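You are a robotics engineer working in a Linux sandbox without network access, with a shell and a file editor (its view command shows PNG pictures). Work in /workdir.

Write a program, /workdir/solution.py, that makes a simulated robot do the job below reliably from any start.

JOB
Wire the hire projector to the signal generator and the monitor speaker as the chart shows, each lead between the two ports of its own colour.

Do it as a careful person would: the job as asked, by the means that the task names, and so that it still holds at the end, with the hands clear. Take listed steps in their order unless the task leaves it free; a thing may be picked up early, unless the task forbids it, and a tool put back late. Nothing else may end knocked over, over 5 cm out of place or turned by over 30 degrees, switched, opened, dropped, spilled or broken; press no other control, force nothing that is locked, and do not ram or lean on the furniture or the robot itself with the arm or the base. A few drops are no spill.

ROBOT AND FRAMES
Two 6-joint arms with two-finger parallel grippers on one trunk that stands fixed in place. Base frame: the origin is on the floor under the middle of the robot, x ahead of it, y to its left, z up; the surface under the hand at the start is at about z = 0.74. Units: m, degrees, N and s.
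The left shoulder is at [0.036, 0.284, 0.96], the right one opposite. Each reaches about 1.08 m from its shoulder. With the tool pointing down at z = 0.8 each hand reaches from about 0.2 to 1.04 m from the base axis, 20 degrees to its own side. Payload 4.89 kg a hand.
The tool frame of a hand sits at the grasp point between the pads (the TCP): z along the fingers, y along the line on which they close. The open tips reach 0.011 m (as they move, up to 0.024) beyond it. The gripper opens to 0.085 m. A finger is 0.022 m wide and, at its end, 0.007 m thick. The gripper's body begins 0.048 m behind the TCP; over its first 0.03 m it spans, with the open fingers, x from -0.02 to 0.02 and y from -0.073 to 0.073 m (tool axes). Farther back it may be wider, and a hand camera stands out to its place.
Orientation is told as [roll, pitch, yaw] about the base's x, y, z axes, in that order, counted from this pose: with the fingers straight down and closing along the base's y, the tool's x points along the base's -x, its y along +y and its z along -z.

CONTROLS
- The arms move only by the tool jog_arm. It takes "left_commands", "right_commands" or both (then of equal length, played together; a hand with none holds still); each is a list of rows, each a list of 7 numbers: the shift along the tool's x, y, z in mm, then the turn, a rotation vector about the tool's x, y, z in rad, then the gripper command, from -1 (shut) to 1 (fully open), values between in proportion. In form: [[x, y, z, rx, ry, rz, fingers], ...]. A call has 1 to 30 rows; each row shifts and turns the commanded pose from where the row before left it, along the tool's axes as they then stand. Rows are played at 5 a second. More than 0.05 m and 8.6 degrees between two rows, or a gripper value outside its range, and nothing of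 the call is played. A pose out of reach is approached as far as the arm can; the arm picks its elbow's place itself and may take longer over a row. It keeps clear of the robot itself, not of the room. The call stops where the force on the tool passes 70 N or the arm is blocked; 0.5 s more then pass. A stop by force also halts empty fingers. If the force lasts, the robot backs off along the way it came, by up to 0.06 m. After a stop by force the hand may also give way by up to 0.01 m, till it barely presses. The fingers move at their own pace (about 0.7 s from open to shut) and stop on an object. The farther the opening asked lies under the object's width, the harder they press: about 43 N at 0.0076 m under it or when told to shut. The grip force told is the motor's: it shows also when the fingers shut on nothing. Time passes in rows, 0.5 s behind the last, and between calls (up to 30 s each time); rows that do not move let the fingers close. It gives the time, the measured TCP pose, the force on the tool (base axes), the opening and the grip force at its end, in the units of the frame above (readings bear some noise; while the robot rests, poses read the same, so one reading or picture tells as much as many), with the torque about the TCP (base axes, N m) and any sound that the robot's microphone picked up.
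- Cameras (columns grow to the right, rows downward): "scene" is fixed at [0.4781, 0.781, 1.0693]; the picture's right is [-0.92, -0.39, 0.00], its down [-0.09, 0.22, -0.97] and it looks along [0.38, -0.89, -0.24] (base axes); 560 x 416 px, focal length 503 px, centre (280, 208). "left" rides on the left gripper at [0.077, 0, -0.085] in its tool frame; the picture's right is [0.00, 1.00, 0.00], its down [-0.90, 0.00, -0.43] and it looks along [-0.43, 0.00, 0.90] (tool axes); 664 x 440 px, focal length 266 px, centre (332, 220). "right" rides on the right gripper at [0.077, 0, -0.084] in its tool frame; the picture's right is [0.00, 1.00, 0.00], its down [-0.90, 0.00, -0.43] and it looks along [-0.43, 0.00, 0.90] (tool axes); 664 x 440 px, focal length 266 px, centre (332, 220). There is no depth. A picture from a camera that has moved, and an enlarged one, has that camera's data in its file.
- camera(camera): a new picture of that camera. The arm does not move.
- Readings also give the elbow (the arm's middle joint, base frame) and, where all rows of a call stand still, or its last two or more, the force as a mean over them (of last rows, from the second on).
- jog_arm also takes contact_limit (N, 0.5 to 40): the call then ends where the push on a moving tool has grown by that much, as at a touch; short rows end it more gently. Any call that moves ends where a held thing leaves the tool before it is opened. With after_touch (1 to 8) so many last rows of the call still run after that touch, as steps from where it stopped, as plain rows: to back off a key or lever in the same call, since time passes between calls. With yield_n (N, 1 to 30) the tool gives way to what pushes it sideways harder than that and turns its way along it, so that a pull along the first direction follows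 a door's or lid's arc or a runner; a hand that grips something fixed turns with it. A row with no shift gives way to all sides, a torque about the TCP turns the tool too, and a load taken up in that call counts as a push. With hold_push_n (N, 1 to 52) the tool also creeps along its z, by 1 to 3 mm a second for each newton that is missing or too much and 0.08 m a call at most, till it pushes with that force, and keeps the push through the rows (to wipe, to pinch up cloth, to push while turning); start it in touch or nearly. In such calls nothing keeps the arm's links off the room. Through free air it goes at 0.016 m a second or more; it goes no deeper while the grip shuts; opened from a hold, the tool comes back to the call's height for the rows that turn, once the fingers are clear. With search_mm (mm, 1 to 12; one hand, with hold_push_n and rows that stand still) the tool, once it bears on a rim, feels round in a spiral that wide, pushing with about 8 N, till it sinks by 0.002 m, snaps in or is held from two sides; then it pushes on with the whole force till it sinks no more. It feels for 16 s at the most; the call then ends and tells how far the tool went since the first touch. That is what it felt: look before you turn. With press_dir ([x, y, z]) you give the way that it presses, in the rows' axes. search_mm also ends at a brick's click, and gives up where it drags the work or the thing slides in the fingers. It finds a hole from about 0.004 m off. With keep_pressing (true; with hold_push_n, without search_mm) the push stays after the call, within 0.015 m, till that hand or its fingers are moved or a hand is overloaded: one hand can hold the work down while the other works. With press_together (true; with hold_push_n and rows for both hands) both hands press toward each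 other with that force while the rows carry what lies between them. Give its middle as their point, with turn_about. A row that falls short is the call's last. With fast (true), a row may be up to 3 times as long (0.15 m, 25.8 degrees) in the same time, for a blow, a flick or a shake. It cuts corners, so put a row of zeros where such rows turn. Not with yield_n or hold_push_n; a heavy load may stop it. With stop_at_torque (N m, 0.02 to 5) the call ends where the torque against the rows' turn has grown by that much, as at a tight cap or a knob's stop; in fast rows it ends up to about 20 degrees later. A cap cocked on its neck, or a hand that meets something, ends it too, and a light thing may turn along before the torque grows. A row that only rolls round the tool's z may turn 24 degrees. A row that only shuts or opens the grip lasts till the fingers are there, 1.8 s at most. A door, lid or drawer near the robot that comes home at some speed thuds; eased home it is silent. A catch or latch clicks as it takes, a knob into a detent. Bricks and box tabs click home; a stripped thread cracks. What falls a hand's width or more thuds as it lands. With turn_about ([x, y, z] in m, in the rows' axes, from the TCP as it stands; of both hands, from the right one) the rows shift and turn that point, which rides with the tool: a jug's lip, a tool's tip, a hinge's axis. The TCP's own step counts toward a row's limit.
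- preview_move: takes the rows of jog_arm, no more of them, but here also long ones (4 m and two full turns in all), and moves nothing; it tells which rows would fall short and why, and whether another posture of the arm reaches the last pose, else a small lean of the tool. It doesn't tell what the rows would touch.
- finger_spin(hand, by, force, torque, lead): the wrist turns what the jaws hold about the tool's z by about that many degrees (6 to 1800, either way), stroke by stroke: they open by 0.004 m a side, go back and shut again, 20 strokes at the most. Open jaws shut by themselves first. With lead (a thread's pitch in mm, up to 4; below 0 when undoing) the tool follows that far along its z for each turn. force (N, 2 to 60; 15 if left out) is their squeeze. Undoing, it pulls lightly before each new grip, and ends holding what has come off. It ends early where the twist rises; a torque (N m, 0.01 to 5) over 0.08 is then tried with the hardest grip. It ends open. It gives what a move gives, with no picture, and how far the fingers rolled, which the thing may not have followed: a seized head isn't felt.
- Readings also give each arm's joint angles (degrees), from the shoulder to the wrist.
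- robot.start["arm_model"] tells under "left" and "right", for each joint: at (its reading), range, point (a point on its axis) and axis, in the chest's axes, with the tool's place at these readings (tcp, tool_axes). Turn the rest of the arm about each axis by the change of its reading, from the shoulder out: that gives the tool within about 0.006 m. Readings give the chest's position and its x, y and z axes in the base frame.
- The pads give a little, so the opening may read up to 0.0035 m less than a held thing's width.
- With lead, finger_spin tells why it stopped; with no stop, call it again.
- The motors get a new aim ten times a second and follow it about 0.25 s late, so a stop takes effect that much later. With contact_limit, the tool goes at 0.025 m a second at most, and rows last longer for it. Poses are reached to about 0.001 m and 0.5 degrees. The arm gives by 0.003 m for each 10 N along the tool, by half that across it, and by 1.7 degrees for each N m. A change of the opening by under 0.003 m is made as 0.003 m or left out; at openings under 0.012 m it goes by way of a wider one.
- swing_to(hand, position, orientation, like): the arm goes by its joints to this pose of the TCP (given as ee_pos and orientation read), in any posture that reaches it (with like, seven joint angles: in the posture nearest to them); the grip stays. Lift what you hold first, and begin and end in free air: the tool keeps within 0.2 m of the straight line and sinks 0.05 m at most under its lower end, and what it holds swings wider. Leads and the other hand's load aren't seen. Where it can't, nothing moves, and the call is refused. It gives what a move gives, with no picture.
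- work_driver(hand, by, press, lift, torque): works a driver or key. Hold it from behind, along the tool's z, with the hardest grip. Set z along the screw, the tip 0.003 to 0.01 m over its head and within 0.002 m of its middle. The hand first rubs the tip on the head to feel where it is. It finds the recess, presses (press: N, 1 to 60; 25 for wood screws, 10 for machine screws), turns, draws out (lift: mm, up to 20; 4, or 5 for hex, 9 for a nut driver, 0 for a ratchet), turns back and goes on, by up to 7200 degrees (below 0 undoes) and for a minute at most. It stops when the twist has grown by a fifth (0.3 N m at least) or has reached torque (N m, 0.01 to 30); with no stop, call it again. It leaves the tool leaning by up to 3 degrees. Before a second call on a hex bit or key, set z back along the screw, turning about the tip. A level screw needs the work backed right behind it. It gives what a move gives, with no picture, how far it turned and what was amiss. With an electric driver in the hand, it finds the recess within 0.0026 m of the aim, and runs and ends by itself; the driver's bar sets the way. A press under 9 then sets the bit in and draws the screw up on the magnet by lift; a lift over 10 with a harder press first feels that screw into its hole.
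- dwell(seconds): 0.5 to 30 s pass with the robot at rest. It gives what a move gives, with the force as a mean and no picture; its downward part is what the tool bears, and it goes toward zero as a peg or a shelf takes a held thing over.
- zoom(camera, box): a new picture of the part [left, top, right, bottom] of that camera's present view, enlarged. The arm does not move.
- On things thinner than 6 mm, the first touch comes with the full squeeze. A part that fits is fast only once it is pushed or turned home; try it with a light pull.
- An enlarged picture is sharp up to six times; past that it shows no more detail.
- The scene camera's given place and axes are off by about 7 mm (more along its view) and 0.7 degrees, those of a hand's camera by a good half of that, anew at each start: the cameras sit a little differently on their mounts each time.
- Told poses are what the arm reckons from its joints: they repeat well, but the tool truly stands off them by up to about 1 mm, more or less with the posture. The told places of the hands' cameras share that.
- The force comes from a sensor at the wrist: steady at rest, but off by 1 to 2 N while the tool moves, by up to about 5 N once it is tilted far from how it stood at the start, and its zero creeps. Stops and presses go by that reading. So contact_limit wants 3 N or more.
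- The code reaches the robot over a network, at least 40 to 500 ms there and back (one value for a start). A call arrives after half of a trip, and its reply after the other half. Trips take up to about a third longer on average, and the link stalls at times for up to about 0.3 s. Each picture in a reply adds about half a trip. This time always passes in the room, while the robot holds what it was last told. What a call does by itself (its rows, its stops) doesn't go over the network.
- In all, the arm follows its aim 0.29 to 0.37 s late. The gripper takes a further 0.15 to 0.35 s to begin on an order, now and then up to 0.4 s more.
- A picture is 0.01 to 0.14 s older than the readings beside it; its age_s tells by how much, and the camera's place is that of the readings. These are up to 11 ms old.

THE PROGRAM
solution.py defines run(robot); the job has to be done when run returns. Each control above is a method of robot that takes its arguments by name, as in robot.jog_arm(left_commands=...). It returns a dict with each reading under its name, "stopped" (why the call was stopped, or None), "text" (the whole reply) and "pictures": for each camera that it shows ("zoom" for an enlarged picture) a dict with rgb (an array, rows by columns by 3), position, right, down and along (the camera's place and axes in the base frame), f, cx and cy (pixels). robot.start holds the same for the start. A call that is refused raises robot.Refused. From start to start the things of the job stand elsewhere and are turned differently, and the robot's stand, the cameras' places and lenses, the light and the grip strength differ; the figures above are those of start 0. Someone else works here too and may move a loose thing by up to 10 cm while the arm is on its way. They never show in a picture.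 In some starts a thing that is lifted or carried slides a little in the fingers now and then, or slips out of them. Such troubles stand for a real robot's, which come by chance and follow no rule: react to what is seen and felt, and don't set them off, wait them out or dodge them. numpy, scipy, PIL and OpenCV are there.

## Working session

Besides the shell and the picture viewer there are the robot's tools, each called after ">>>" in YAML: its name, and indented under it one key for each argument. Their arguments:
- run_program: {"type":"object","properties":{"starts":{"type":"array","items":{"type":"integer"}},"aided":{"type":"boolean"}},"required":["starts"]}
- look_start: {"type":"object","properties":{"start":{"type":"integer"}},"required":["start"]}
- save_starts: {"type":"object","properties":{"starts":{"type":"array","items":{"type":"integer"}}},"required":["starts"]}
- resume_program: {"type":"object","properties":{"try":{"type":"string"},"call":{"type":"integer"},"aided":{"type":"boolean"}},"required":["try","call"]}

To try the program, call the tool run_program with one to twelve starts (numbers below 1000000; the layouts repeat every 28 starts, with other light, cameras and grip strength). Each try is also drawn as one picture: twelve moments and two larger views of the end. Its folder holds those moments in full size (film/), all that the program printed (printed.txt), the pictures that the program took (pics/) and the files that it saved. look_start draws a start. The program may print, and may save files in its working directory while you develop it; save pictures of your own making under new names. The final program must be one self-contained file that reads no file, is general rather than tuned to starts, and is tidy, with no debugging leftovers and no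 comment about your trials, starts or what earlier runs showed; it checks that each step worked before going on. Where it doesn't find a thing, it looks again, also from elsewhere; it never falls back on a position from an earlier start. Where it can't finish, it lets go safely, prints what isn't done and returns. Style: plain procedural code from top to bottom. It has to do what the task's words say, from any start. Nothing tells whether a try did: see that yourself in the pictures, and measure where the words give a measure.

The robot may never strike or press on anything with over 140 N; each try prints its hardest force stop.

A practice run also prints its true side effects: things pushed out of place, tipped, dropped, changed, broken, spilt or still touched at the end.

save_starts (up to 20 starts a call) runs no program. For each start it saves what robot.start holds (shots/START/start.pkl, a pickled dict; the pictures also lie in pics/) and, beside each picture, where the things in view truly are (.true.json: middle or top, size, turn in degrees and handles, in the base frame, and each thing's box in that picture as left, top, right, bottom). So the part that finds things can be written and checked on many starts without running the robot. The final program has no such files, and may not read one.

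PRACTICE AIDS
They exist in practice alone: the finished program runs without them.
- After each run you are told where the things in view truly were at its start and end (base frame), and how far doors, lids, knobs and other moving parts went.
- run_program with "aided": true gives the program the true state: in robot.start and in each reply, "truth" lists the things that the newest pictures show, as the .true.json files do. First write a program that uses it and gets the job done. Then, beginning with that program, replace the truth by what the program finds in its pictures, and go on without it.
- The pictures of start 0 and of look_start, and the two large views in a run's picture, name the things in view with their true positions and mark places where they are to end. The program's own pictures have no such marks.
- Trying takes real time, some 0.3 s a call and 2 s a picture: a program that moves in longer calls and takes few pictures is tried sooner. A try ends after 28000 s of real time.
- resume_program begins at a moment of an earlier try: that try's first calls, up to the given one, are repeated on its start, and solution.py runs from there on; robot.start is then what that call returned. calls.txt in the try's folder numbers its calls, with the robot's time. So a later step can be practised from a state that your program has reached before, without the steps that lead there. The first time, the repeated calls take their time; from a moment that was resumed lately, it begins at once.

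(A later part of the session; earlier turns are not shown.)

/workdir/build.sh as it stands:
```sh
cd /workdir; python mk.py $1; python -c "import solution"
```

```bash
cd /workdir && cat src/70_handle.py src/80_main.py src/dbg.py src/dbg_end.py mk.py st.sh
```

```text
# ---------------------------------------------------------------- handling a lead

def check_held(hold):
    gap = reading(hold['hand'], 'finger_gap')
    if not hold['width'] - 0.0032 < gap < hold['width'] + 0.0032:
        raise Trouble('the fingers stand %.1f mm apart on the %s lead' % (1000 * gap, hold['colour']))


def plug_shift(robot, hold):
    """From close above, how far a plug lies off the place where it was seen."""
    hand, colour = hold['hand'], hold['colour']
    table = table_map(hand, look(robot, hand, np.r_[hold['plug'][:2], TABLE_Z], 2))
    shifts = product((-0.004, 0, 0.004), (-0.004, 0, 0.004), [0])
    score, plug = fit_plug(table, colour, [hold['plug'] + shift for shift in shifts])
    debug('   hover', float(score), seen_from(hold['plug'], plug) * 1000, float(np.degrees(plug[2] - hold['plug'][2])))
    if score < 0.4 or np.linalg.norm((plug - hold['plug']) / [0.008, 0.008, 0.3]) > 1:
        raise Trouble('the %s plug is no longer where it was seen' % colour)
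    return (plug - hold['plug'])[:2]


def cable_shift(robot, hold):
    """From close above, how far a cable lies aside; one that stands off the table is seen amiss from afar."""
    hand, colour = hold['hand'], hold['colour']
    table = table_map(hand, look(robot, hand, np.r_[hold['place'][:2], TABLE_Z], 2))
    across = span(-0.018, 0.018)
    shows = patch(table, blur(table['layers'][colour], 1.5), hold['place'], span(-0.005, 0.005), across).mean(0)
    best = np.argmax(shows - 15 * np.abs(across))
    debug('   cable', float(shows[best]), float(across[best] * 1000))
    return across[best] * heading(hold['place'][2] + np.pi / 2)[:2]


def take(robot, hold):
    """Grip a lead at the chosen place, with the fingertips just above the table."""
    hand, colour = hold['hand'], hold['colour']
    position, axes = grip_pose(hold['place'], hold['tilt'])
    position[2] += hold['raised']
    state[hand]['opening'] = hold['width'] + 0.011
    come_over(robot, hand, position + 0.07 * UP, axes)
    position[:2] += plug_shift(robot, hold) if hold['width'] > CABLE_WIDTH else cable_shift(robot, hold)
    move(robot, hand, position + 0.014 * UP, axes)
    move(robot, hand, position - (0.004 - hold['raised']) * UP, axes, step=0.002, contact_limit=3)
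    debug('   touch', (pose(hand)[0] - position) * 1000)
    if pose(hand)[0][2] > position[2] + 0.0028:
        raise Trouble('the fingers came down on something beside the %s lead' % colour)
    move(robot, hand, pose(hand)[0] + 0.0008 * UP)
    set_opening(robot, hand, 0)
    hold['height'] = pose(hand)[0][2]
    debug('   shut', float(reading(hand, 'finger_gap')) * 1000, float(reading(hand, 'gripper_force')), float(hold['height'] * 1000))
    check_held(hold)


def carry(robot, hold, path, limit):
    """Take a held lead along a path, slowly, and stop if it catches or the hand meets something."""
    stopped = travel(robot, hold['hand'], path, step=0.025, contact_limit=limit)
    if stopped:
        raise Trouble('carrying the %s lead ended early: %s' % (hold['colour'], stopped))
    check_held(hold)


def let_go(robot, hand):
    """Open the fingers a little and draw them away along their length."""
    set_opening(robot, hand, min(float(reading(hand, 'finger_gap')) + 0.008, OPEN))
    position, axes = pose(hand)
    move(robot, hand, position - 0.06 * axes[:, 2])


def way_out(hand, height):
    """The start of a path that lifts a held lead to a height and takes it back from the cases."""
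    position, axes = pose(hand)
    clear = state['panels']['projector'][0] - 0.065 - 0.035 * abs(axes[0, 1])
    return [(position + 0.02 * UP, axes), (np.r_[min(position[0], clear), position[1], height], axes)]


def lay_down(robot, hold, spot):
    """Draw a held lead out from under others, carry it to a spot and lay it there."""
    hand = hold['hand']
    position, axes = pose(hand)
    by_cable = hold['width'] == CABLE_WIDTH
    draw = (-1 if hold['backward'] else 1) * (by_cable and hold['behind'] < STIFF_LENGTH)
    if draw:
        position = position - draw * 0.05 * heading(hold['place'][2]) + 0.003 * UP
        carry(robot, hold, [(position, axes)], 5)
    place = laying_place(hold, spot)
    goal, goal_axes = grip_pose(place, hold['tilt'])
    goal[2] = hold['height'] + 0.001 - hold['raised'] / 2
    lift = 0.07 if is_enclosed(position) else 0.035
    path = [(goal + draw * 0.03 * heading(place[2]) + lift * UP, goal_axes), (goal + 0.008 * UP, goal_axes)]
    carry(robot, hold, way_out(hand, goal[2] + lift) + path, 5 if by_cable else 7)
    move(robot, hand, goal, step=0.002, contact_limit=3)
    let_go(robot, hand)


def give_up(robot, hand):
    """Lay down whatever the hand still holds, clear of the panels, and lift the hand."""
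    position, axes = pose(hand)
    if state[hand]['opening'] == 0 and reading(hand, 'finger_gap') > 0.001 and position[2] > TABLE_Z + 0.035:
        front = state['panels']['projector'][0]
        back = np.array([min(position[0], front - 0.06), position[1], position[2]])
        clear = np.array([front - 0.21, position[1], TABLE_Z + 0.095])
        path = [(back, axes), (np.r_[back[:2], clear[2]], axes), (clear, axes)]
        travel(robot, hand, path, step=0.02, contact_limit=8)
        move(robot, hand, np.r_[pose(hand)[0][:2], TABLE_Z + 0.027], step=0.004, contact_limit=3)
    if position[2] < TABLE_Z + 0.11:
        let_go(robot, hand)


# ---------------------------------------------------------------- plugging in

def seat_pose(device, colour, grip_height=TABLE_Z + 0.0265):
    """The tool's pose with the held plug home in its port."""
    middle, inward = port(device, colour)
    position = middle - inward * (PLUG_HALF_LENGTH + grip_back(TILT[device]))
    position[2] = grip_height + PORT_HEIGHT - PLUG_RADIUS + 0.0001
    return position, tool_axes(state['panels'][device][2], TILT[device])


def bring_to_port(robot, hold, device):
    """Carry a held plug before its port, sight the port between the fingers and line up with it."""
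    hand, colour = hold['hand'], hold['colour']
    home, axes = seat_pose(device, colour, hold['height'])
    middle, inward = port(device, colour)
    before = home - 0.04 * inward
    carry(robot, hold, way_out(hand, home[2] + 0.028) + [(before + 0.028 * UP, axes), (before, axes)], 8)
    for aside in (0.003, -0.003, 0):
        view = look(robot, hand, middle, 3)
        hole = find_hole(view, middle, inward, colour, 0.013)
        if hole is not None:
            break
        carry(robot, hold, [(before + aside * np.cross(UP, inward), axes)], 8)
    else:
        raise Trouble('the %s port of the %s does not show where it was' % (colour, device))
    shift = on_plane(view, project(view, hole), middle, UP) - middle
    debug('   hole', shift * 1000, 'aim', state[hand]['aim'] * 1000)
    state['panels'][device][:2] += shift[:2]
    home += shift + state[hand]['aim'] * np.cross(UP, inward)
    return home, axes


def is_caught(robot, hand, inward):
    """Whether the held plug's pin sits in a hole, so that it can't go sideways."""
    position = pose(hand)[0]
    caught = move(robot, hand, position + 0.005 * np.cross(UP, inward), step=0.001, contact_limit=4)
    debug('   probe', bool(caught), (pose(hand)[0] - position) * 1000)
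    move(robot, hand, position)
    return bool(caught)


def feel_for_hole(robot, hold, inward, idle, width):
    """Feel round on the panel with the pin; then take the load off and stand the tool as it was."""
    hand = hold['hand']
    position, axes = pose(hand)
    tip = (inward * (hold['behind'] + PLUG_HALF_LENGTH + PIN_LENGTH[hold['colour']]) - PIN_DROP * UP) @ axes
    play(robot, hand, [np.zeros(6)] * 2, hold_push_n=8, search_mm=width, press_dir=list(map(float, inward @ axes)))
    debug('   search', (pose(hand)[0] + pose(hand)[1] @ tip - position - axes @ tip) * 1000, reading(hand, 'force') - idle, reading(hand, 'orientation'), state['sounds'])
    nudge(robot, hand, GIVE * (reading(hand, 'force') - idle))
    position, now_axes = pose(hand)
    move(robot, hand, position + (now_axes - axes) @ tip, axes)


def push_home(robot, hand, inward, idle, limit):
    """Push in short steps, giving way to the sides and rocking a plug that sticks, until it has snapped home.

    Fingers that ride up have lost their hold on the plug, so that ends the push too. Give the last force.
    """
    across = np.cross(UP, inward)
    rocking = [0.0015 * step for side in (across, UP) for step in (side, 0 * side, -2 * side, 0 * side, side)]
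    trace = []
    origin = pose(hand)[0]
    for _ in range(16):
        load = reading(hand, 'force') - idle
        push, snapped = -load @ inward, 'snap' in state['sounds']
        trace.append('%.1f^%.1f:%.0f,%.0f,%.0f%s' % ((pose(hand)[0] - origin) @ inward * 1000, (pose(hand)[0] - origin)[2] * 1000, push, load[1], load[2], '*' * snapped))
        if push > limit or pose(hand)[0][2] > origin[2] + 0.00005 * limit:
            break
        step = 0.002 * inward + 0.7 * GIVE * (load + push * inward)
        if nudge(robot, hand, step, *(rocking if push > GRIP_PUSH + 3 and not snapped else [])) or snapped:
            break
    debug('   push', ' '.join(trace), reading(hand, 'force') - idle)
    nudge(robot, hand, 0.9 * GIVE * (reading(hand, 'force') - idle))
    return push


def insert(robot, hold, home, axes, inward):
    """Get a held plug's pin into the hole and push it as far as the grip allows; give the force without a load."""
    hand, colour = hold['hand'], hold['colour']
    for _ in range(2):
        move(robot, hand, home - (PIN_LENGTH[colour] + 0.006) * inward, axes)
    idle = reading(hand, 'force')
    move(robot, hand, home + 0.005 * inward, step=0.002, contact_limit=4)
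    debug('   met', (pose(hand)[0] - home) * 1000, reading(hand, 'force') - idle)
    for width in (0, 5, 9, 9):
        if width:
            feel_for_hole(robot, hold, inward, idle, width)
            check_held(hold)
        if is_caught(robot, hand, inward):
            push_home(robot, hand, inward, idle, GRIP_PUSH)
            if 'snap' in state['sounds']:
                return idle
            nudge(robot, hand, -0.002 * inward)
            if is_caught(robot, hand, inward):
                return idle
    raise Trouble('the %s plug does not find its hole' % colour)


def push_from_behind(robot, hold, home, axes, inward, idle):
    """Push a plug that sits in its port by its shoulders, harder than the grip could; tell whether it bore it all."""
    hand = hold['hand']
    behind = home - 0.0015 * UP - 0.044 * inward
    for _ in range(3):
        set_opening(robot, hand, hold['width'] + 0.008)
        for _ in range(2):
            move(robot, hand, behind, axes)
        set_opening(robot, hand, 0.006 + 0.18 * hold['width'])
        met = move(robot, hand, pose(hand)[0] + 0.034 * inward, step=0.002, contact_limit=5)
        debug('   behind', (pose(hand)[0] - home) * 1000, float(reading(hand, 'finger_gap')) * 1000)
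        if not met:
            raise Trouble('the %s plug was not felt in its port' % hold['colour'])
        push = push_home(robot, hand, inward, idle, SHOULDER_PUSH)
        nudge(robot, hand, -0.004 * inward)
        if 'snap' in state['sounds'] or push > SHOULDER_PUSH:
            break
    return push > SHOULDER_PUSH


def is_fast(robot, hold, home, axes, inward):
    """From behind a plug in its port, grip it again and try it with a pull, which draws it out if it isn't home."""
    hand = hold['hand']
    grip = home + ((pose(hand)[0] - home) @ inward + 0.026) * inward
    set_opening(robot, hand, hold['width'] + 0.008)
    move(robot, hand, grip, axes, step=0.004, contact_limit=8)
    set_opening(robot, hand, 0)
    check_held(hold)
    fast = move(robot, hand, grip - 0.014 * inward, step=0.002, contact_limit=10)
    debug('   pull', bool(fast), (grip - home) * 1000, (pose(hand)[0] - home) * 1000, reading(hand, 'force'))
    if fast:
        move(robot, hand, grip)
    return bool(fast)


def plug_in(robot, hold, device):
    """Bring a held plug to its port and push it until it snaps home."""
    hand, colour = hold['hand'], hold['colour']
    home, axes = bring_to_port(robot, hold, device)
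    inward = port(device, colour)[1]
    across = np.cross(UP, inward)
    state['sounds'].discard('snap')
    for _ in range(3):
        idle = insert(robot, hold, home, axes, inward)
        debug('   home', colour, device, hand, state['sounds'], (pose(hand)[0] - home) * 1000, reading(hand, 'orientation'))
        aside = (pose(hand)[0] - home) @ across
        state[hand]['aim'] += 0.6 * np.clip(aside, -0.0015, 0.0015)
        home = home + aside * across
        at_its_stop = 'snap' not in state['sounds'] and push_from_behind(robot, hold, home, axes, inward, idle)
        if 'snap' in state['sounds'] or (is_fast(robot, hold, home, axes, inward) and at_its_stop):
            state['seated'].add((device, colour))
            let_go(robot, hand)
            return
    raise Trouble('the %s plug does not snap into the %s' % (colour, device))


# ---------------------------------------------------------------- the job

def may_be_hidden(table, colour, plug):
    """Whether a plug could still lie where it was last seen, though this map doesn't show all of it."""
    possible = table['layers'][colour] + 1 - table['seen']
    return (patch(table, table['seen'], plug, span(-0.04, 0.03), span(-0.015, 0.015)).min() < 0.5
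            and patch(table, possible, plug, span(-0.012, 0.012), span(-0.005, 0.005), 1.0).mean() > 0.2)


def look_for_plugs(robot, hand, spot):
    """Map the table around a spot and bring the lists of loose plugs up to date with it."""
    table = look_down(robot, hand, spot)
    for colour in filter(open_ends, LEADS):
        found = find_plugs(table, colour)
        unseen = [(score, plug) for score, plug in state['loose'][colour] if may_be_hidden(table, colour, plug)
                  and all(np.linalg.norm(seen_from(other, plug)) > 0.03 for _, other in found)]
        state['loose'][colour] = sorted(found + unseen, key=lambda pair: -pair[0])
    return table


def scan(robot, colours):
    """Look over the table, and then farther around, until the loose plugs of some leads have all been seen."""
    corner = port('generator', 'green')[0][:2]
    usual = [(-0.08, -0.72), (-0.08, -0.48), (-0.08, -0.24), (-0.08, 0.0)]
    wider = [(-0.17, 0.12), (-0.17, -0.12), (-0.17, -0.36), (-0.17, -0.6), (-0.17, -0.84), (-0.05, -0.9), (0.06, -0.78),
             (-0.05, -0.6), (-0.05, -0.36), (-0.05, -0.12), (-0.05, 0.18), (0.06, 0.16)]
    for number, offset in enumerate(usual + wider):
        least = 0.6 if number < len(usual) else 0.5
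        counts = {colour: sum(score > least for score, _ in state['loose'][colour]) for colour in colours}
        if all(count >= len(open_ends(colour)) for colour, count in counts.items()):
            break
        look_for_plugs(robot, nearer_hand(corner + offset), corner + offset)
    state['sought'].update(colours)
    state['lost'] = {colour for colour in state['lost'].union(colours)
                     if len(loose_plugs(colour)) < len(open_ends(colour))}
    debug('scan', number, colours, {c: [np.r_[s, p].round(2).tolist() for s, p in state['loose'][c]] for c in colours})


def inspect(robot):
    """Find each device again, look down on it and keep as seated only the plugs that stand in their ports."""
    for device, ports in PANELS.items():
        front = follow_panel(robot, device)
        colours = [colour for colour in ports if (device, colour) in state['seated']]
        if not colours:
            continue
        spot = np.mean([port(device, colour)[0] for colour in ports], axis=0) - [0.04, 0, 0]
        state['seated'] -= {(device, colour) for colour in colours}
        table = look_down(robot, nearer_hand(spot), spot)
        for colour in colours:
            middle, inward = port(device, colour)
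            pixel = project(table['view'], middle - 0.02 * inward)
            body = on_plane(table['view'], pixel, UP * (TABLE_Z + PLUG_RADIUS), UP)
            place = np.r_[body[:2], state['panels'][device][2]]
            shows = patch(table, table['layers'][colour], place, span(-0.005, 0.005), span(-0.004, 0.004)).mean()
            debug('inspect', device, colour, float(shows), (patch(table, table['layers'][colour], place, span(-0.03, 0.03)[::2], span(-0.006, 0.006)).mean(1) * 9.9).astype(int))
            if shows > 0.7 or (shows > 0.15 and find_hole(front, middle, inward, colour, 0.012) is None):
                state['seated'].add((device, colour))
    state['sounds'].clear()


def loose_plugs(colour):
    """The plugs of a lead that are not in yet, from left to right."""
    plugs = [plug for _, plug in state['loose'][colour][:len(open_ends(colour))]]
    left = np.cross(UP, sum((heading(plug[2]) for plug in plugs), heading(0)))
    return sorted(plugs, key=lambda plug: -plug[:2] @ left[:2])


def upper_end(robot, colour):
    """Of a loose lead that lies crossed over itself, which end is on top: 0 the left, 1 the right; or None."""
    plugs = loose_plugs(colour)
    if (len(plugs) < 2 or np.linalg.norm((plugs[0] - plugs[1])[:2]) > 0.12
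            or seen_from(plugs[0], ahead(plugs[1], -0.14))[1] < 0):
        return None
    spot = np.mean([ahead(plug, -0.02)[:2] for plug in plugs], axis=0)
    tables = [look_down(robot, nearer_hand(spot), spot, 1.7, aside) for aside in (-0.09, 0.09)]
    cables = [trace_cable(tables[0], colour, plug) for plug in plugs]
    meetings = [(np.linalg.norm((first - second)[:2]), i, j)
                for (i, first), (j, second) in product(*[enumerate(cable[:-7]) for cable in cables])
                if np.cos(first[2] - second[2]) > -0.5]
    gap, *numbers = min(meetings, default=[1])
    if gap > CABLE_WIDTH:
        return None
    left, right = [np.median([cable_height(tables, colour, place) for place in cable[number + 3:number + 8]])
                   for cable, number in zip(cables, numbers)]
    debug('CROSSED', colour, numbers, float(left * 1000), float(right * 1000))
    return int(right > left) if abs(right - left) > CABLE_WIDTH / 2 else None


def lies_under(colour, plug):
    return max(depth_under(colour, ahead(plug, distance)) for distance in (-0.015, 0.025)) > 0


def plan(colour, making_way_for, upper):
    """The moves open to a lead, the best first: which plug, with which hands, and into its port or else to a spot.

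    The upper end of a crossed lead goes back over the other first, since a loop would twist the cable.
    """
    ends, plugs = open_ends(colour), loose_plugs(colour)
    if len(plugs) < len(ends):
        return []
    if len(ends) == 2:
        partners = [ahead(plug, -0.025) for plug in plugs[::-1]]
    else:
        middle, inward = port(next(device for device in LEADS[colour] if device not in ends), colour)
        partners = [middle - 0.04 * inward]
    moves = list(zip(plugs, ends, partners, (False, False)))
    if upper is not None:
        moves.append((plugs[upper], ends[1 - upper], partners[upper], True))
    steps = []
    for plug, device, partner, uncrosses in moves:
        middle, inward = port(device, colour)
        side = 1 if device == LEADS[colour][0] else -1
        hands = [hand for hand in sorted(SIDE, key=lambda h: -SIDE[h] * (plug[1] + middle[1]))
                 if spare_reach(hand, *seat_pose(device, colour)) > 0.015
                 and spare_reach(hand, *grip_pose(plug, TILT[device])) > 0.012]
        if len(ends) == 2:
            spread = side * (middle[1] - partner[1]) > (0.1 if partner[0] > middle[0] - 0.2 else -0.015)
            trails_partner = np.linalg.norm((middle - 0.04 * inward - partner)[:2]) > EASY_SPAN
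            turned_away = side * np.sin(plug[2]) < -0.8
            direct = hands and spread and (turned_away or not trails_partner)
        else:
            direct = hands and not making_way_for
        apart = side * ((plug if direct or making_way_for else middle)[1] - partner[1])
        wish = np.array([middle[0] - 0.205, partner[1] + side * np.clip(apart, 0.07 if len(ends) == 2 else 0.11, 0.21)])
        if plug[0] > middle[0]:
            wish[1] = plug[1] + np.copysign(0.02, plug[1] - middle[1])
        if not making_way_for or lies_under(making_way_for, plug):
            rank = not uncrosses, not direct, state['laid'].get(colour) == device, side * (plug[1] - middle[1])
            steps.append({'plug': plug, 'device': device, 'direct': direct, 'wish': wish, 'partner': partner,
                          'hands': hands if direct else sorted(SIDE, key=lambda h: -SIDE[h] * (plug[1] + wish[1])),
                          'rank': rank})
    return sorted(steps, key=lambda step: step['rank'])


def find_step(robot, colour, making_way_for, upper, choice):
    """Look at the plug that is to be moved next; give the move and the way to hold the plug, or None."""
    table = looked = None
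    for looks in range(5):
        if len(loose_plugs(colour)) < len(open_ends(colour)) and colour not in state['sought']:
            scan(robot, [colour])
            looked = None
        steps = plan(colour, making_way_for, upper)
        if choice >= len(steps) or looks == 4:
            return None
        step = steps[choice]
        if looked is not None and np.linalg.norm(looked - step['plug'][:2]) < 0.04:
            break
        looked = step['plug'][:2]
        table = look_for_plugs(robot, step['hands'][0], looked)
    wanted = colour, step['plug'], step['hands'], TILT[step['device']]
    hold = find_hold(table, *wanted) or find_hold(look_down(robot, step['hands'][0], looked - [0.15, 0], 1.4), *wanted)
    debug('step', colour, making_way_for, choice, (step['plug'], step['device'], bool(step['direct'])), hold and (hold['hand'], hold['width'], hold['behind'], hold['backward'], hold['raised']))
    return hold and (step, hold)


def advance(robot, colour, making_way_for=None):
    """Make one move with a lead, on its own way or out of another's; tell whether there was one to make."""
    upper = None if making_way_for else upper_end(robot, colour)
    for choice in range(3):
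        found = find_step(robot, colour, making_way_for, upper, choice)
        if found:
            break
    else:
        return False
    step, hold = found
    state['moves'][colour] += 1
    state['misses'][colour] += 1
    state['sought'] = set(state['lost'])
    state['loose'][colour] = [pair for pair in state['loose'][colour] if pair[1] is not step['plug']]
    firm = hold['width'] > CABLE_WIDTH and not hold['backward'] and not hold['raised']
    if step['direct'] and firm:
        take(robot, hold)
        plug_in(robot, hold, step['device'])
    else:
        table = look_down(robot, hold['hand'], step['wish'] + [0.02, 0], 1.6)
        spot = free_spot(table, hold, step['wish'], step['partner'])
        take(robot, hold)
        lay_down(robot, hold, spot)
        state['laid'][colour] = step['device'] if firm else None
        state['loose'][colour].insert(0, (0.6, spot))
        look_for_plugs(robot, hold['hand'], spot[:2] + [0.04, 0])
    state['misses'][colour] = 0
    if 'pop' in state['sounds']:
        raise Trouble('a plug was heard to pop out')
    return True


def waiting():
    return [colour for colour in LEADS if open_ends(colour) and state['moves'][colour] < 12]


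def make_move(robot):
    """Move on with the first lead that allows it, after getting other plugs out from under its bow."""
    for colour in waiting():
        later = waiting()[waiting().index(colour) + 1:]
        if any(advance(robot, other, colour) for other in later) or advance(robot, colour):
            return True
    return False


def wire_up(robot):
    """Work through the leads; look over everything again whenever that ends, well or not."""
    idle_rounds = 0
    while waiting() and idle_rounds < 2:
        moves = sum(state['moves'].values())
        try:
            state['loose'] = {colour: [] for colour in LEADS}
            scan(robot, waiting())
            while make_move(robot):
                pass
        except Trouble as trouble:
            debug('TROUBLE', trouble)
            print('Looking again, because', trouble)
            for hand in SIDE:
                give_up(robot, hand)
        inspect(robot)
        idle_rounds = 0 if sum(state['moves'].values()) > moves else idle_rounds + 1


def run(robot):
    prepare(robot)
    try:
        for hand, other in (('left', 'right'), ('right', 'left')):
            park(robot, other)
            survey(robot, hand)
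        wire_up(robot)
    except (Trouble, robot.Refused) as trouble:
        print('Stopping, because', trouble)
    for hand in SIDE:
        try:
            give_up(robot, hand)
            park(robot, hand)
        except (Trouble, robot.Refused) as trouble:
            print('The %s hand is not parked, because %s' % (hand, trouble))
    missing = ['%s lead to the %s' % (colour, device) for colour in LEADS for device in open_ends(colour)]
    print('Not done: ' + ', '.join(missing) if missing else 'All six leads are plugged in at both ends.')
np.set_printoptions(precision=4, suppress=True, linewidth=200, legacy='1.25')
LOG = []
PICS = [0]


def debug(*words):
    text = ' '.join('%.4g' % w if isinstance(w, float) else str(w) for w in words)
    LOG.append('[%.0f p%d] %s' % (state['reply']['time_s'], PICS[0], text))
    open('log.txt', 'a').write(LOG[-1] + '\n')


def say(tag, hand):
    r = state['reply']
    extra = [l[:110] for l in r['text'].split('\n') if not l.startswith(('left', 'right', 'chest', 'time_s'))]
    debug(tag, r[hand + '_ee_pos'], r[hand + '_orientation'], 'F', r[hand + '_force'], 'gap', r[hand + '_finger_gap'], extra or '')




class Watched:
    def __init__(self, robot):
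        self.robot, self.start, self.Refused = robot, robot.start, robot.Refused
    def __getattr__(self, name):
        def call(**kw):
            reply = getattr(self.robot, name)(**kw)
            if name in ('zoom', 'camera'):
                PICS[0] += 1
            if reply.get('stopped') and 'as was asked' not in reply['stopped'] and 'it sank' not in reply['stopped']:
                debug('STOP', reply['stopped'][:140])
            if 'heard' in reply.get('text', '') and (name != 'jog_arm' or 'snap' not in reply['text']):
                debug('HEARD', name, re.findall('heard.*', reply['text']))
            if 'short by' in reply.get('text', ''):
                debug('REACH', re.findall('.*short by.*', reply['text']))
            if reply.get('time_s', 0) > 1700:
                raise SystemExit('too long')
            return reply
        return call


_run = run
def run(robot):
    _run(Watched(robot))
import glob, re, sys
final = sys.argv[1:] == ['final']
files = sorted(glob.glob('src/[1-9]0_*.py'))
if not final: files = files[:1] + ['src/dbg.py'] + files[1:] + ['src/dbg_end.py']
text = '\n\n\n'.join(open(f).read().strip('\n') for f in files) + '\n'
if final: text = ''.join(l for l in text.splitlines(True) if not re.match(r'\s*(debug\(|trace = |trace\.append)', l))
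open('solution.py', 'w').write(text)
sh lg.sh runs/$1 200 | grep -v -e inspect -e ' probe' -e ' met ' -e ' hole ' | grep -v 'push.*\*' | grep -v "home.*snap" | grep -v 'follow.* 1.0 ' | sed 's/(//g;s/)//g;s/None//;s/False/F/g;s/True/T/g' | cut -c1-${2:-130}
```

```bash
cd /workdir && sh build.sh && wc -l solution.py
```

```text
1355 solution.py
```

>>> run_program:
  starts: [109,137,103,90,65,69,77,79,82,131]

```text
start 109: the program ran to its end; ended at 1107 s after 530 calls; force stops 0; side effects: none; picture: runs/028_start109/film.png
truly, at the start (base frame, m): green lead middle [0.678, 0.078, 0.743]; green plug middle [0.785, 0.133, 0.746], turned -78.0 degrees; green plug middle [0.798, 0.074, 0.746], turned -78.0 degrees; blue lead middle [0.698, 0.368, 0.745]; blue plug middle [0.797, 0.409, 0.746], turned 119.0 degrees; blue plug middle [0.817, 0.36, 0.746], turned 82.0 degrees; red lead middle [0.711, -0.027, 0.743]; red plug middle [0.83, -0.014, 0.746], turned -98.0 degrees; red plug middle [0.822, -0.073, 0.746], turned -98.0 degrees; black lead middle [0.703, 0.276, 0.745]; black plug middle [0.81, 0.225, 0.746], turned 70.0 degrees; black plug middle [0.765, 0.194, 0.746], turned 28.0 degrees; white lead middle [0.691, -0.141, 0.743]; white plug middle [0.81, -0.149, 0.746], turned -109.0 degrees; white plug middle [0.791, -0.206, 0.746], turned -109.0 degrees; orange lead middle [0.703, -0.362, 0.743]
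truly, at the end (base frame, m): green lead middle [0.769, 0.279, 0.761]; green plug middle [0.86, 0.4, 0.782], turned -87.0 degrees; green plug middle [0.869, 0.154, 0.782], turned -91.0 degrees; blue lead middle [0.769, 0.242, 0.765]; blue plug middle [0.869, 0.122, 0.782], turned 89.0 degrees; blue plug middle [0.861, 0.368, 0.782], turned 94.0 degrees; red lead middle [0.768, 0.211, 0.764]; red plug middle [0.863, 0.336, 0.782], turned -87.0 degrees; red plug middle [0.869, 0.09, 0.782], turned -91.0 degrees; black lead middle [0.771, 0.171, 0.764]; black plug middle [0.866, 0.05, 0.782], turned 89.0 degrees; black plug middle [0.863, 0.296, 0.782], turned 94.0 degrees; white lead middle [0.779, 0.113, 0.769]; white plug middle [0.868, 0.253, 0.782], turned -87.0 degrees; white plug middle [0.868, -0.026, 0.782], turned -91.0 degrees; orange lead middle [0.758, -0.139, 0.762]
All six leads are plugged in at both ends.

start 137: the program ran to its end; ended at 820 s after 512 calls; force stops 0; side effects: none; picture: runs/028_start137/film.png
truly, at the start (base frame, m): green lead middle [0.678, 0.078, 0.743]; green plug middle [0.785, 0.133, 0.746], turned -78.0 degrees; green plug middle [0.798, 0.074, 0.746], turned -78.0 degrees; blue lead middle [0.698, 0.368, 0.745]; blue plug middle [0.797, 0.409, 0.746], turned 119.0 degrees; blue plug middle [0.817, 0.36, 0.746], turned 82.0 degrees; red lead middle [0.711, -0.027, 0.743]; red plug middle [0.83, -0.014, 0.746], turned -98.0 degrees; red plug middle [0.822, -0.073, 0.746], turned -98.0 degrees; black lead middle [0.703, 0.276, 0.745]; black plug middle [0.81, 0.225, 0.746], turned 70.0 degrees; black plug middle [0.765, 0.194, 0.746], turned 28.0 degrees; white lead middle [0.691, -0.141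, 0.743]; white plug middle [0.81, -0.149, 0.746], turned -109.0 degrees; white plug middle [0.791, -0.206, 0.746], turned -109.0 degrees; orange lead middle [0.703, -0.362, 0.743]
truly, at the end (base frame, m): green lead middle [0.768, 0.275, 0.764]; green plug middle [0.861, 0.401, 0.782], turned -87.0 degrees; green plug middle [0.868, 0.154, 0.782], turned -90.0 degrees; blue lead middle [0.77, 0.244, 0.765]; blue plug middle [0.868, 0.122, 0.782], turned 89.0 degrees; blue plug middle [0.862, 0.369, 0.782], turned 93.0 degrees; red lead middle [0.769, 0.212, 0.765]; red plug middle [0.864, 0.337, 0.782], turned -87.0 degrees; red plug middle [0.868, 0.09, 0.782], turned -90.0 degrees; black lead middle [0.771, 0.171, 0.764]; black plug middle [0.866, 0.05, 0.782], turned 89.0 degrees; black plug middle [0.863, 0.297, 0.782], turned 93.0 degrees; white lead middle [0.779, 0.113, 0.769]; white plug middle [0.868, 0.254, 0.782], turned -87.0 degrees; white plug middle [0.868, -0.026, 0.782], turned -91.0 degrees; orange lead middle [0.757, -0.139, 0.762]
All six leads are plugged in at both ends.

start 103: the program ran to its end; ended at 1162 s after 633 calls; force stops 0; side effects: none; picture: runs/028_start103/film.png
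truly, at the start (base frame, m): green lead middle [0.687, -0.049, 0.743]; green plug middle [0.8, -0.011, 0.746], turned -86.0 degrees; green plug middle [0.804, -0.071, 0.746], turned -86.0 degrees; blue lead middle [0.682, 0.224, 0.743]; blue plug middle [0.8, 0.249, 0.746], turned -92.0 degrees; blue plug middle [0.797, 0.189, 0.746], turned -92.0 degrees; red lead middle [0.687, -0.218, 0.743]; red plug middle [0.785, -0.15, 0.746], turned -67.0 degrees; red plug middle [0.807, -0.206, 0.746], turned -70.0 degrees; black lead middle [0.634, 0.061, 0.743]; black plug middle [0.741, 0.11, 0.746], turned -80.0 degrees; black plug middle [0.751, 0.051, 0.746], turned -80.0 degrees; white lead middle [0.698, -0.351, 0.745]; white plug middle [0.803, -0.296, 0.746], turned 121.0 degrees; white plug middle [0.807, -0.355, 0.746], turned 82.0 degrees; orange lead middle [0.791, -0.436, 0.743]
truly, at the end (base frame, m): green lead middle [0.772, 0.124, 0.761]; green plug middle [0.869, 0.245, 0.782], turned -90.0 degrees; green plug middle [0.868, 0.004, 0.782], turned -91.0 degrees; blue lead middle [0.771, 0.093, 0.764]; blue plug middle [0.869, 0.213, 0.782], turned -90.0 degrees; blue plug middle [0.868, -0.028, 0.782], turned -90.0 degrees; red lead middle [0.771, 0.061, 0.764]; red plug middle [0.869, 0.181, 0.782], turned -90.0 degrees; red plug middle [0.868, -0.06, 0.782], turned -91.0 degrees; black lead middle [0.771, 0.022, 0.762]; black plug middle [0.866, 0.141, 0.782], turned -89.0 degrees; black plug middle [0.866, -0.1, 0.782], turned -92.0 degrees; white lead middle [0.78, -0.04, 0.77]; white plug middle [0.869, -0.176, 0.782], turned 90.0 degrees; white plug middle [0.869, 0.098, 0.782], turned 90.0 degrees; orange lead middle [0.754, -0.27, 0.763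]
Looking again, because carrying the green lead ended early: stopped in row 2 (right hand): the held thing left the tool; the commanded pose is now the measured one
All six leads are plugged in at both ends.

start 90: the program ran to its end; ended at 958 s after 491 calls; force stops 0; side effects: none; picture: runs/028_start90/film.png
truly, at the start (base frame, m): green lead middle [0.663, -0.102, 0.744]; green plug middle [0.754, -0.026, 0.746], turned -67.0 degrees; green plug middle [0.781, -0.076, 0.746], turned -69.0 degrees; blue lead middle [0.711, 0.264, 0.743]; blue plug middle [0.831, 0.251, 0.746], turned -111.0 degrees; blue plug middle [0.809, 0.195, 0.746], turned -111.0 degrees; red lead middle [0.696, -0.123, 0.744]; red plug middle [0.815, -0.146, 0.746], turned -116.0 degrees; red plug middle [0.789, -0.2, 0.746], turned -117.0 degrees; black lead middle [0.689, 0.062, 0.743]; black plug middle [0.801, 0.098, 0.746], turned -87.0 degrees; black plug middle [0.804, 0.038, 0.746], turned -87.0 degrees; white lead middle [0.685, -0.288, 0.743]; white plug middle [0.798, -0.25, 0.746], turned -86.0 degrees; white plug middle [0.803, -0.31, 0.746], turned -86.0 degrees; orange lead middle [0.707, -0.387, 0.743]
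truly, at the end (base frame, m): green lead middle [0.771, 0.125, 0.763]; green plug middle [0.869, 0.245, 0.782], turned -90.0 degrees; green plug middle [0.868, 0.004, 0.782], turned -90.0 degrees; blue lead middle [0.772, 0.093, 0.762]; blue plug middle [0.869, 0.213, 0.782], turned -89.0 degrees; blue plug middle [0.868, -0.028, 0.782], turned -90.0 degrees; red lead middle [0.771, 0.061, 0.764]; red plug middle [0.869, 0.181, 0.782], turned -90.0 degrees; red plug middle [0.868, -0.06, 0.782], turned -90.0 degrees; black lead middle [0.772, 0.021, 0.761]; black plug middle [0.866, 0.141, 0.782], turned -90.0 degrees; black plug middle [0.866, -0.1, 0.782], turned -91.0 degrees; white lead middle [0.778, -0.038, 0.768]; white plug middle [0.869, 0.098, 0.782], turned -90.0 degrees; white plug middle [0.868, -0.176, 0.782], turned -91.0 degrees; orange lead middle [0.757, -0.286, 0.762]
All six leads are plugged in at both ends.

start 65: the program ran to its end; ended at 1179 s after 654 calls; force stops 0; side effects: none; picture: runs/028_start65/film.png
truly, at the start (base frame, m): green lead middle [0.712, -0.024, 0.743]; green plug middle [0.825, -0.042, 0.746], turned -113.0 degrees; green plug middle [0.812, -0.099, 0.746], turned -115.0 degrees; blue lead middle [0.635, 0.147, 0.743]; blue plug middle [0.742, 0.202, 0.746], turned -77.0 degrees; blue plug middle [0.755, 0.143, 0.746], turned -77.0 degrees; red lead middle [0.669, -0.151, 0.743]; red plug middle [0.789, -0.143, 0.746], turned -101.0 degrees; red plug middle [0.777, -0.202, 0.746], turned -101.0 degrees; black lead middle [0.698, 0.09, 0.745]; black plug middle [0.821, 0.066, 0.746], turned -104.0 degrees; black plug middle [0.775, 0.012, 0.746], turned -115.0 degrees; white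 lead middle [0.675, -0.4, 0.743]; white plug middle [0.759, -0.314, 0.746], turned -59.0 degrees; white plug middle [0.79, -0.365, 0.746], turned -59.0 degrees; orange lead middle [0.644, -0.493, 0.743]
truly, at the end (base frame, m): green lead middle [0.773, 0.075, 0.76]; green plug middle [0.868, 0.196, 0.782], turned -90.0 degrees; green plug middle [0.868, -0.046, 0.782], turned -91.0 degrees; blue lead middle [0.771, 0.044, 0.763]; blue plug middle [0.868, 0.164, 0.782], turned -89.0 degrees; blue plug middle [0.868, -0.078, 0.782], turned -90.0 degrees; red lead middle [0.77, 0.012, 0.764]; red plug middle [0.868, 0.132, 0.782], turned -90.0 degrees; red plug middle [0.868, -0.11, 0.782], turned -91.0 degrees; black lead middle [0.771, -0.028, 0.762]; black plug middle [0.865, 0.092, 0.782], turned -89.0 degrees; black plug middle [0.865, -0.15, 0.782], turned -91.0 degrees; white lead middle [0.779, -0.088, 0.768]; white plug middle [0.868, 0.049, 0.782], turned -90.0 degrees; white plug middle [0.868, -0.226, 0.782], turned -90.0 degrees; orange lead middle [0.757, -0.343, 0.762]
Looking again, because the fingers stand 0.0 mm apart on the blue lead
Looking again, because the fingers came down on something beside the green lead
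All six leads are plugged in at both ends.

start 69: the program ran to its end; ended at 770 s after 447 calls; force stops 0; side effects: none; picture: runs/028_start69/film.png
truly, at the start (base frame, m): green lead middle [0.659, -0.013, 0.743]; green plug middle [0.767, 0.04, 0.746], turned -78.0 degrees; green plug middle [0.78, -0.019, 0.746], turned -78.0 degrees; blue lead middle [0.662, 0.313, 0.743]; blue plug middle [0.78, 0.335, 0.746], turned -94.0 degrees; blue plug middle [0.776, 0.275, 0.746], turned -94.0 degrees; red lead middle [0.68, -0.096, 0.743]; red plug middle [0.8, -0.085, 0.746], turned -100.0 degrees; red plug middle [0.789, -0.144, 0.746], turned -100.0 degrees; black lead middle [0.718, 0.137, 0.743]; black plug middle [0.835, 0.153, 0.746], turned -97.0 degrees; black plug middle [0.827, 0.093, 0.746], turned -97.0 degrees; white lead middle [0.709, -0.3, 0.743]; white plug middle [0.807, -0.23, 0.746], turned -69.0 degrees; white plug middle [0.829, -0.286, 0.746], turned -69.0 degrees; orange lead middle [0.683, -0.397, 0.743]
truly, at the end (base frame, m): green lead middle [0.772, 0.174, 0.761]; green plug middle [0.868, 0.295, 0.782], turned -90.0 degrees; green plug middle [0.868, 0.054, 0.782], turned -91.0 degrees; blue lead middle [0.771, 0.144, 0.764]; blue plug middle [0.868, 0.263, 0.782], turned -90.0 degrees; blue plug middle [0.868, 0.022, 0.782], turned -91.0 degrees; red lead middle [0.77, 0.111, 0.764]; red plug middle [0.868, 0.231, 0.782], turned -90.0 degrees; red plug middle [0.868, -0.01, 0.782], turned -90.0 degrees; black lead middle [0.771, 0.071, 0.762]; black plug middle [0.865, 0.191, 0.782], turned -89.0 degrees; black plug middle [0.865, -0.05, 0.782], turned -91.0 degrees; white lead middle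 [0.779, 0.011, 0.768]; white plug middle [0.868, 0.148, 0.782], turned -90.0 degrees; white plug middle [0.868, -0.126, 0.782], turned -90.0 degrees; orange lead middle [0.754, -0.228, 0.763]
All six leads are plugged in at both ends.

start 77: the program ran to its end; ended at 775 s after 456 calls; force stops 0; side effects: none; picture: runs/028_start77/film.png
truly, at the start (base frame, m): green lead middle [0.676, 0.084, 0.743]; green plug middle [0.796, 0.086, 0.746], turned -104.0 degrees; green plug middle [0.781, 0.027, 0.746], turned -104.0 degrees; blue lead middle [0.675, 0.317, 0.743]; blue plug middle [0.794, 0.335, 0.746], turned -96.0 degrees; blue plug middle [0.788, 0.275, 0.746], turned -96.0 degrees; red lead middle [0.703, -0.043, 0.743]; red plug middle [0.822, -0.029, 0.746], turned -98.0 degrees; red plug middle [0.815, -0.088, 0.746], turned -98.0 degrees; black lead middle [0.644, 0.203, 0.743]; black plug middle [0.761, 0.195, 0.746], turned -109.0 degrees; black plug middle [0.742, 0.138, 0.746], turned -109.0 degrees; white lead middle [0.678, -0.213, 0.743]; white plug middle [0.769, -0.135, 0.746], turned -64.0 degrees; white plug middle [0.796, -0.189, 0.746], turned -64.0 degrees; orange lead middle [0.654, -0.383, 0.743]
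truly, at the end (base frame, m): green lead middle [0.772, 0.223, 0.761]; green plug middle [0.869, 0.345, 0.782], turned -90.0 degrees; green plug middle [0.868, 0.104, 0.782], turned -91.0 degrees; blue lead middle [0.771, 0.193, 0.764]; blue plug middle [0.869, 0.312, 0.782], turned -89.0 degrees; blue plug middle [0.868, 0.072, 0.782], turned -91.0 degrees; red lead middle [0.77, 0.161, 0.764]; red plug middle [0.869, 0.28, 0.782], turned -89.0 degrees; red plug middle [0.868, 0.04, 0.782], turned -91.0 degrees; black lead middle [0.771, 0.12, 0.762]; black plug middle [0.866, 0.24, 0.782], turned -88.0 degrees; black plug middle [0.865, 0.0, 0.782], turned -91.0 degrees; white lead middle [0.779, 0.061, 0.768]; white plug middle [0.869, 0.198, 0.782], turned -90.0 degrees; white plug middle [0.868, -0.076, 0.782], turned -90.0 degrees; orange lead middle [0.757, -0.189, 0.762]
All six leads are plugged in at both ends.

start 79: the program ran to its end; ended at 878 s after 512 calls; force stops 0; side effects: none; picture: runs/028_start79/film.png
truly, at the start (base frame, m): green lead middle [0.712, 0.028, 0.743]; green plug middle [0.83, 0.054, 0.746], turned -92.0 degrees; green plug middle [0.827, -0.006, 0.746], turned -92.0 degrees; blue lead middle [0.693, 0.265, 0.743]; blue plug middle [0.81, 0.293, 0.746], turned -91.0 degrees; blue plug middle [0.808, 0.233, 0.746], turned -91.0 degrees; red lead middle [0.702, -0.057, 0.743]; red plug middle [0.821, -0.068, 0.746], turned -109.0 degrees; red plug middle [0.801, -0.124, 0.746], turned -109.0 degrees; black lead middle [0.711, 0.157, 0.743]; black plug middle [0.828, 0.152, 0.746], turned -107.0 degrees; black plug middle [0.81, 0.095, 0.746], turned -107.0 degrees; white lead middle [0.642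, -0.241, 0.743]; white plug middle [0.749, -0.186, 0.746], turned -77.0 degrees; white plug middle [0.762, -0.245, 0.746], turned -77.0 degrees; orange lead middle [0.691, -0.358, 0.743]
truly, at the end (base frame, m): green lead middle [0.777, 0.177, 0.769]; green plug middle [0.86, 0.302, 0.782], turned 90.0 degrees; green plug middle [0.869, 0.054, 0.782], turned 90.0 degrees; blue lead middle [0.769, 0.145, 0.762]; blue plug middle [0.86, 0.27, 0.782], turned -90.0 degrees; blue plug middle [0.869, 0.022, 0.782], turned -91.0 degrees; red lead middle [0.766, 0.118, 0.773]; red plug middle [0.859, 0.238, 0.782], turned -90.0 degrees; red plug middle [0.869, -0.01, 0.782], turned -91.0 degrees; black lead middle [0.769, 0.073, 0.761]; black plug middle [0.856, 0.198, 0.782], turned -90.0 degrees; black plug middle [0.866, -0.05, 0.782], turned -91.0 degrees; white lead middle [0.775, 0.014, 0.77]; white plug middle [0.859, 0.155, 0.782], turned -90.0 degrees; white plug middle [0.868, -0.126, 0.782], turned -91.0 degrees; orange lead middle [0.753, -0.235, 0.762]
All six leads are plugged in at both ends.

start 82: the program ran to its end; ended at 937 s after 544 calls; force stops 0; side effects: none; picture: runs/028_start82/film.png
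truly, at the start (base frame, m): green lead middle [0.716, 0.028, 0.748]; green plug middle [0.821, 0.078, 0.746], turned -77.0 degrees; green plug middle [0.835, 0.02, 0.746], turned -77.0 degrees; blue lead middle [0.711, 0.348, 0.743]; blue plug middle [0.821, 0.3, 0.746], turned -128.0 degrees; blue plug middle [0.784, 0.253, 0.746], turned -128.0 degrees; red lead middle [0.662, -0.102, 0.743]; red plug middle [0.769, -0.048, 0.746], turned -78.0 degrees; red plug middle [0.782, -0.106, 0.746], turned -78.0 degrees; black lead middle [0.633, 0.06, 0.743]; black plug middle [0.75, 0.075, 0.746], turned -98.0 degrees; black plug middle [0.742, 0.015, 0.746], turned -98.0 degrees; white lead middle [0.671, -0.203, 0.743]; white plug middle [0.79, -0.19, 0.746], turned -98.0 degrees; white plug middle [0.782, -0.249, 0.746], turned -98.0 degrees; orange lead middle [0.642, -0.416, 0.743]
truly, at the end (base frame, m): green lead middle [0.773, 0.176, 0.763]; green plug middle [0.869, 0.294, 0.782], turned -89.0 degrees; green plug middle [0.869, 0.055, 0.782], turned -91.0 degrees; blue lead middle [0.771, 0.143, 0.763]; blue plug middle [0.869, 0.262, 0.782], turned -89.0 degrees; blue plug middle [0.869, 0.023, 0.782], turned -91.0 degrees; red lead middle [0.771, 0.111, 0.764]; red plug middle [0.869, 0.23, 0.782], turned -90.0 degrees; red plug middle [0.869, -0.009, 0.782], turned -91.0 degrees; black lead middle [0.772, 0.071, 0.761]; black plug middle [0.866, 0.19, 0.782], turned -89.0 degrees; black plug middle [0.866, -0.049, 0.782], turned -92.0 degrees; white lead middle [0.779, 0.012, 0.767]; white plug middle [0.869, 0.147, 0.782], turned -90.0 degrees; white plug middle [0.868, -0.125, 0.782], turned -91.0 degrees; orange lead middle [0.754, -0.232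, 0.762]
All six leads are plugged in at both ends.

start 131: the program ran to its end; ended at 1072 s after 556 calls; force stops 0; side effects: none; picture: runs/028_start131/film.png
truly, at the start (base frame, m): green lead middle [0.687, -0.049, 0.743]; green plug middle [0.8, -0.011, 0.746], turned -86.0 degrees; green plug middle [0.804, -0.071, 0.746], turned -86.0 degrees; blue lead middle [0.682, 0.224, 0.743]; blue plug middle [0.8, 0.249, 0.746], turned -92.0 degrees; blue plug middle [0.797, 0.189, 0.746], turned -92.0 degrees; red lead middle [0.687, -0.218, 0.743]; red plug middle [0.785, -0.15, 0.746], turned -67.0 degrees; red plug middle [0.807, -0.206, 0.746], turned -70.0 degrees; black lead middle [0.634, 0.061, 0.743]; black plug middle [0.741, 0.11, 0.746], turned -80.0 degrees; black plug middle [0.751, 0.051, 0.746], turned -80.0 degrees; white lead middle [0.698, -0.351, 0.745]; white plug middle [0.803, -0.296, 0.746], turned 121.0 degrees; white plug middle [0.807, -0.355, 0.746], turned 82.0 degrees; orange lead middle [0.791, -0.436, 0.743]
truly, at the end (base frame, m): green lead middle [0.772, 0.124, 0.761]; green plug middle [0.868, 0.245, 0.782], turned -90.0 degrees; green plug middle [0.868, 0.004, 0.782], turned -91.0 degrees; blue lead middle [0.77, 0.093, 0.764]; blue plug middle [0.868, 0.213, 0.782], turned -89.0 degrees; blue plug middle [0.868, -0.028, 0.782], turned -91.0 degrees; red lead middle [0.77, 0.061, 0.764]; red plug middle [0.868, 0.181, 0.782], turned -90.0 degrees; red plug middle [0.868, -0.06, 0.782], turned -91.0 degrees; black lead middle [0.771, 0.021, 0.762]; black plug middle [0.866, 0.141, 0.782], turned -89.0 degrees; black plug middle [0.865, -0.1, 0.782], turned -91.0 degrees; white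 lead middle [0.779, -0.04, 0.77]; white plug middle [0.868, -0.176, 0.782], turned 90.0 degrees; white plug middle [0.868, 0.098, 0.782], turned 90.0 degrees; orange lead middle [0.754, -0.27, 0.763]
All six leads are plugged in at both ends.
```

```bash
cd /workdir && for s in 109 137 103 90 65 69 77 79 82 131; do echo "== $s"; grep -h -e CROSSED -e TROUBLE -e STOP -e HEARD -e REACH -e SHORT -e ' pull ' -e ' behind ' -e ' cable ' runs/028_start$s/log.txt | cut -c1-170; done; ls runs/028_start109 runs/028_start109/film
```

```text
== 109
[39 p11] REACH ['right hand out of reach, approached as far as the arm can: row 6 (row 6: joint 3 at its end (1 is at the shoulder); short by 0.007 m and 6.0 degrees)']
[42 p11] SHORT [-0.0054 -0.0051 -0.0053] time_s: 42.0
[175 p27]    behind [-33.4839  -0.1997  -1.4   ] 7.9
[198 p29] CROSSED black [10, 7] 3.648 0.09019
[326 p38] CROSSED blue [8, 10] -1.059 3.424
[413 p49]    cable 0.7963 -1
[698 p66]    behind [-34.51   -0.301  -1.9  ] 7.9
== 137
[27 p11] REACH ['right hand out of reach, approached as far as the arm can: row 5 (row 5: joint 3 at its end (1 is at the shoulder); short by 0.008 m and 7.0 degrees)']
[29 p11] SHORT [-0.0032 -0.0046 -0.0051] time_s: 28.6
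[112 p30] CROSSED black [11, 8] 2.124 -2.054
[193 p39] CROSSED blue [8, 10] -1.065 2.878
== 103
[8 p3] REACH ['left hand out of reach, approached as far as the arm can: row 6 (row 6: joint 3 at its end (1 is at the shoulder); short by 0.007 m and 7.0 degrees)']
[11 p3] SHORT [-0.0044 -0.0036 -0.0043] time_s: 10.6
[137 p33] STOP stopped in row 2 (right hand): the held thing left the tool; the commanded pose is now the measured one
[138 p33] TROUBLE carrying the green lead ended early: stopped in row 2 (right hand): the held thing left the tool; the commanded pose is now the measured one
[454 p63]    behind [-30.901   -0.0008  -1.6   ] 8
[709 p81] CROSSED white [12, 10] 1.216 -2.816
[955 p106]    cable 0.7569 1.735e-14
== 90
[9 p3] REACH ['left hand out of reach, approached as far as the arm can: row 6 (row 6: joint 3 at its end (1 is at the shoulder); short by 0.005 m and 5.0 degrees)']
[12 p3] SHORT [-0.0021 -0.0018 -0.0032] time_s: 12.1
[543 p59]    cable 0.7728 1.735e-14
== 65
[9 p3] REACH ['left hand out of reach, approached as far as the arm can: row 3 (row 3: joint 3 at its end (1 is at the shoulder); short by 0.004 m and 3.0 degrees)']
[10 p3] SHORT [-0.009 -0.012 -0.016] time_s: 10.5
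[323 p47]    cable 0.7729 1.735e-14
[348 p48] HEARD jog_arm ['heard: thud']
[456 p62]    cable 0.754 1.735e-14
[463 p62] TROUBLE the fingers stand 0.0 mm apart on the blue lead
[605 p85]    cable 0.7746 1.735e-14
[609 p85] TROUBLE the fingers came down on something beside the green lead
[671 p100]    cable 0.7735 1.735e-14
== 69
== 77
== 79
[362 p49]    behind [-29.9708   0.0014  -2.3   ] 8
[378 p51] CROSSED green [12, 9] -2.258 -0.4001
== 82
[238 p37]    cable 0.5675 1.735e-14
[268 p41]    cable 0.5699 1.735e-14
== 131
[9 p3] REACH ['left hand out of reach, approached as far as the arm can: row 6 (row 6: joint 3 at its end (1 is at the shoulder); short by 0.006 m and 6.0 degrees)']
[12 p3] SHORT [-0.0028 -0.0034 -0.0044] time_s: 11.7
[595 p65] CROSSED white [12, 10] 0.7814 -2.278
[848 p90]    cable 0.7674 1.735e-14
runs/028_start109:
calls.txt
film
film.png
log.txt
pics
printed.txt
solution.py

runs/028_start109/film:
00_0s.png
01_36s.png
02_77s.png
03_122s.png
04_173s.png
05_252s.png
06_396s.png
07_548s.png
08_710s.png
09_841s.png
10_983s.png
11_1107s.png
```

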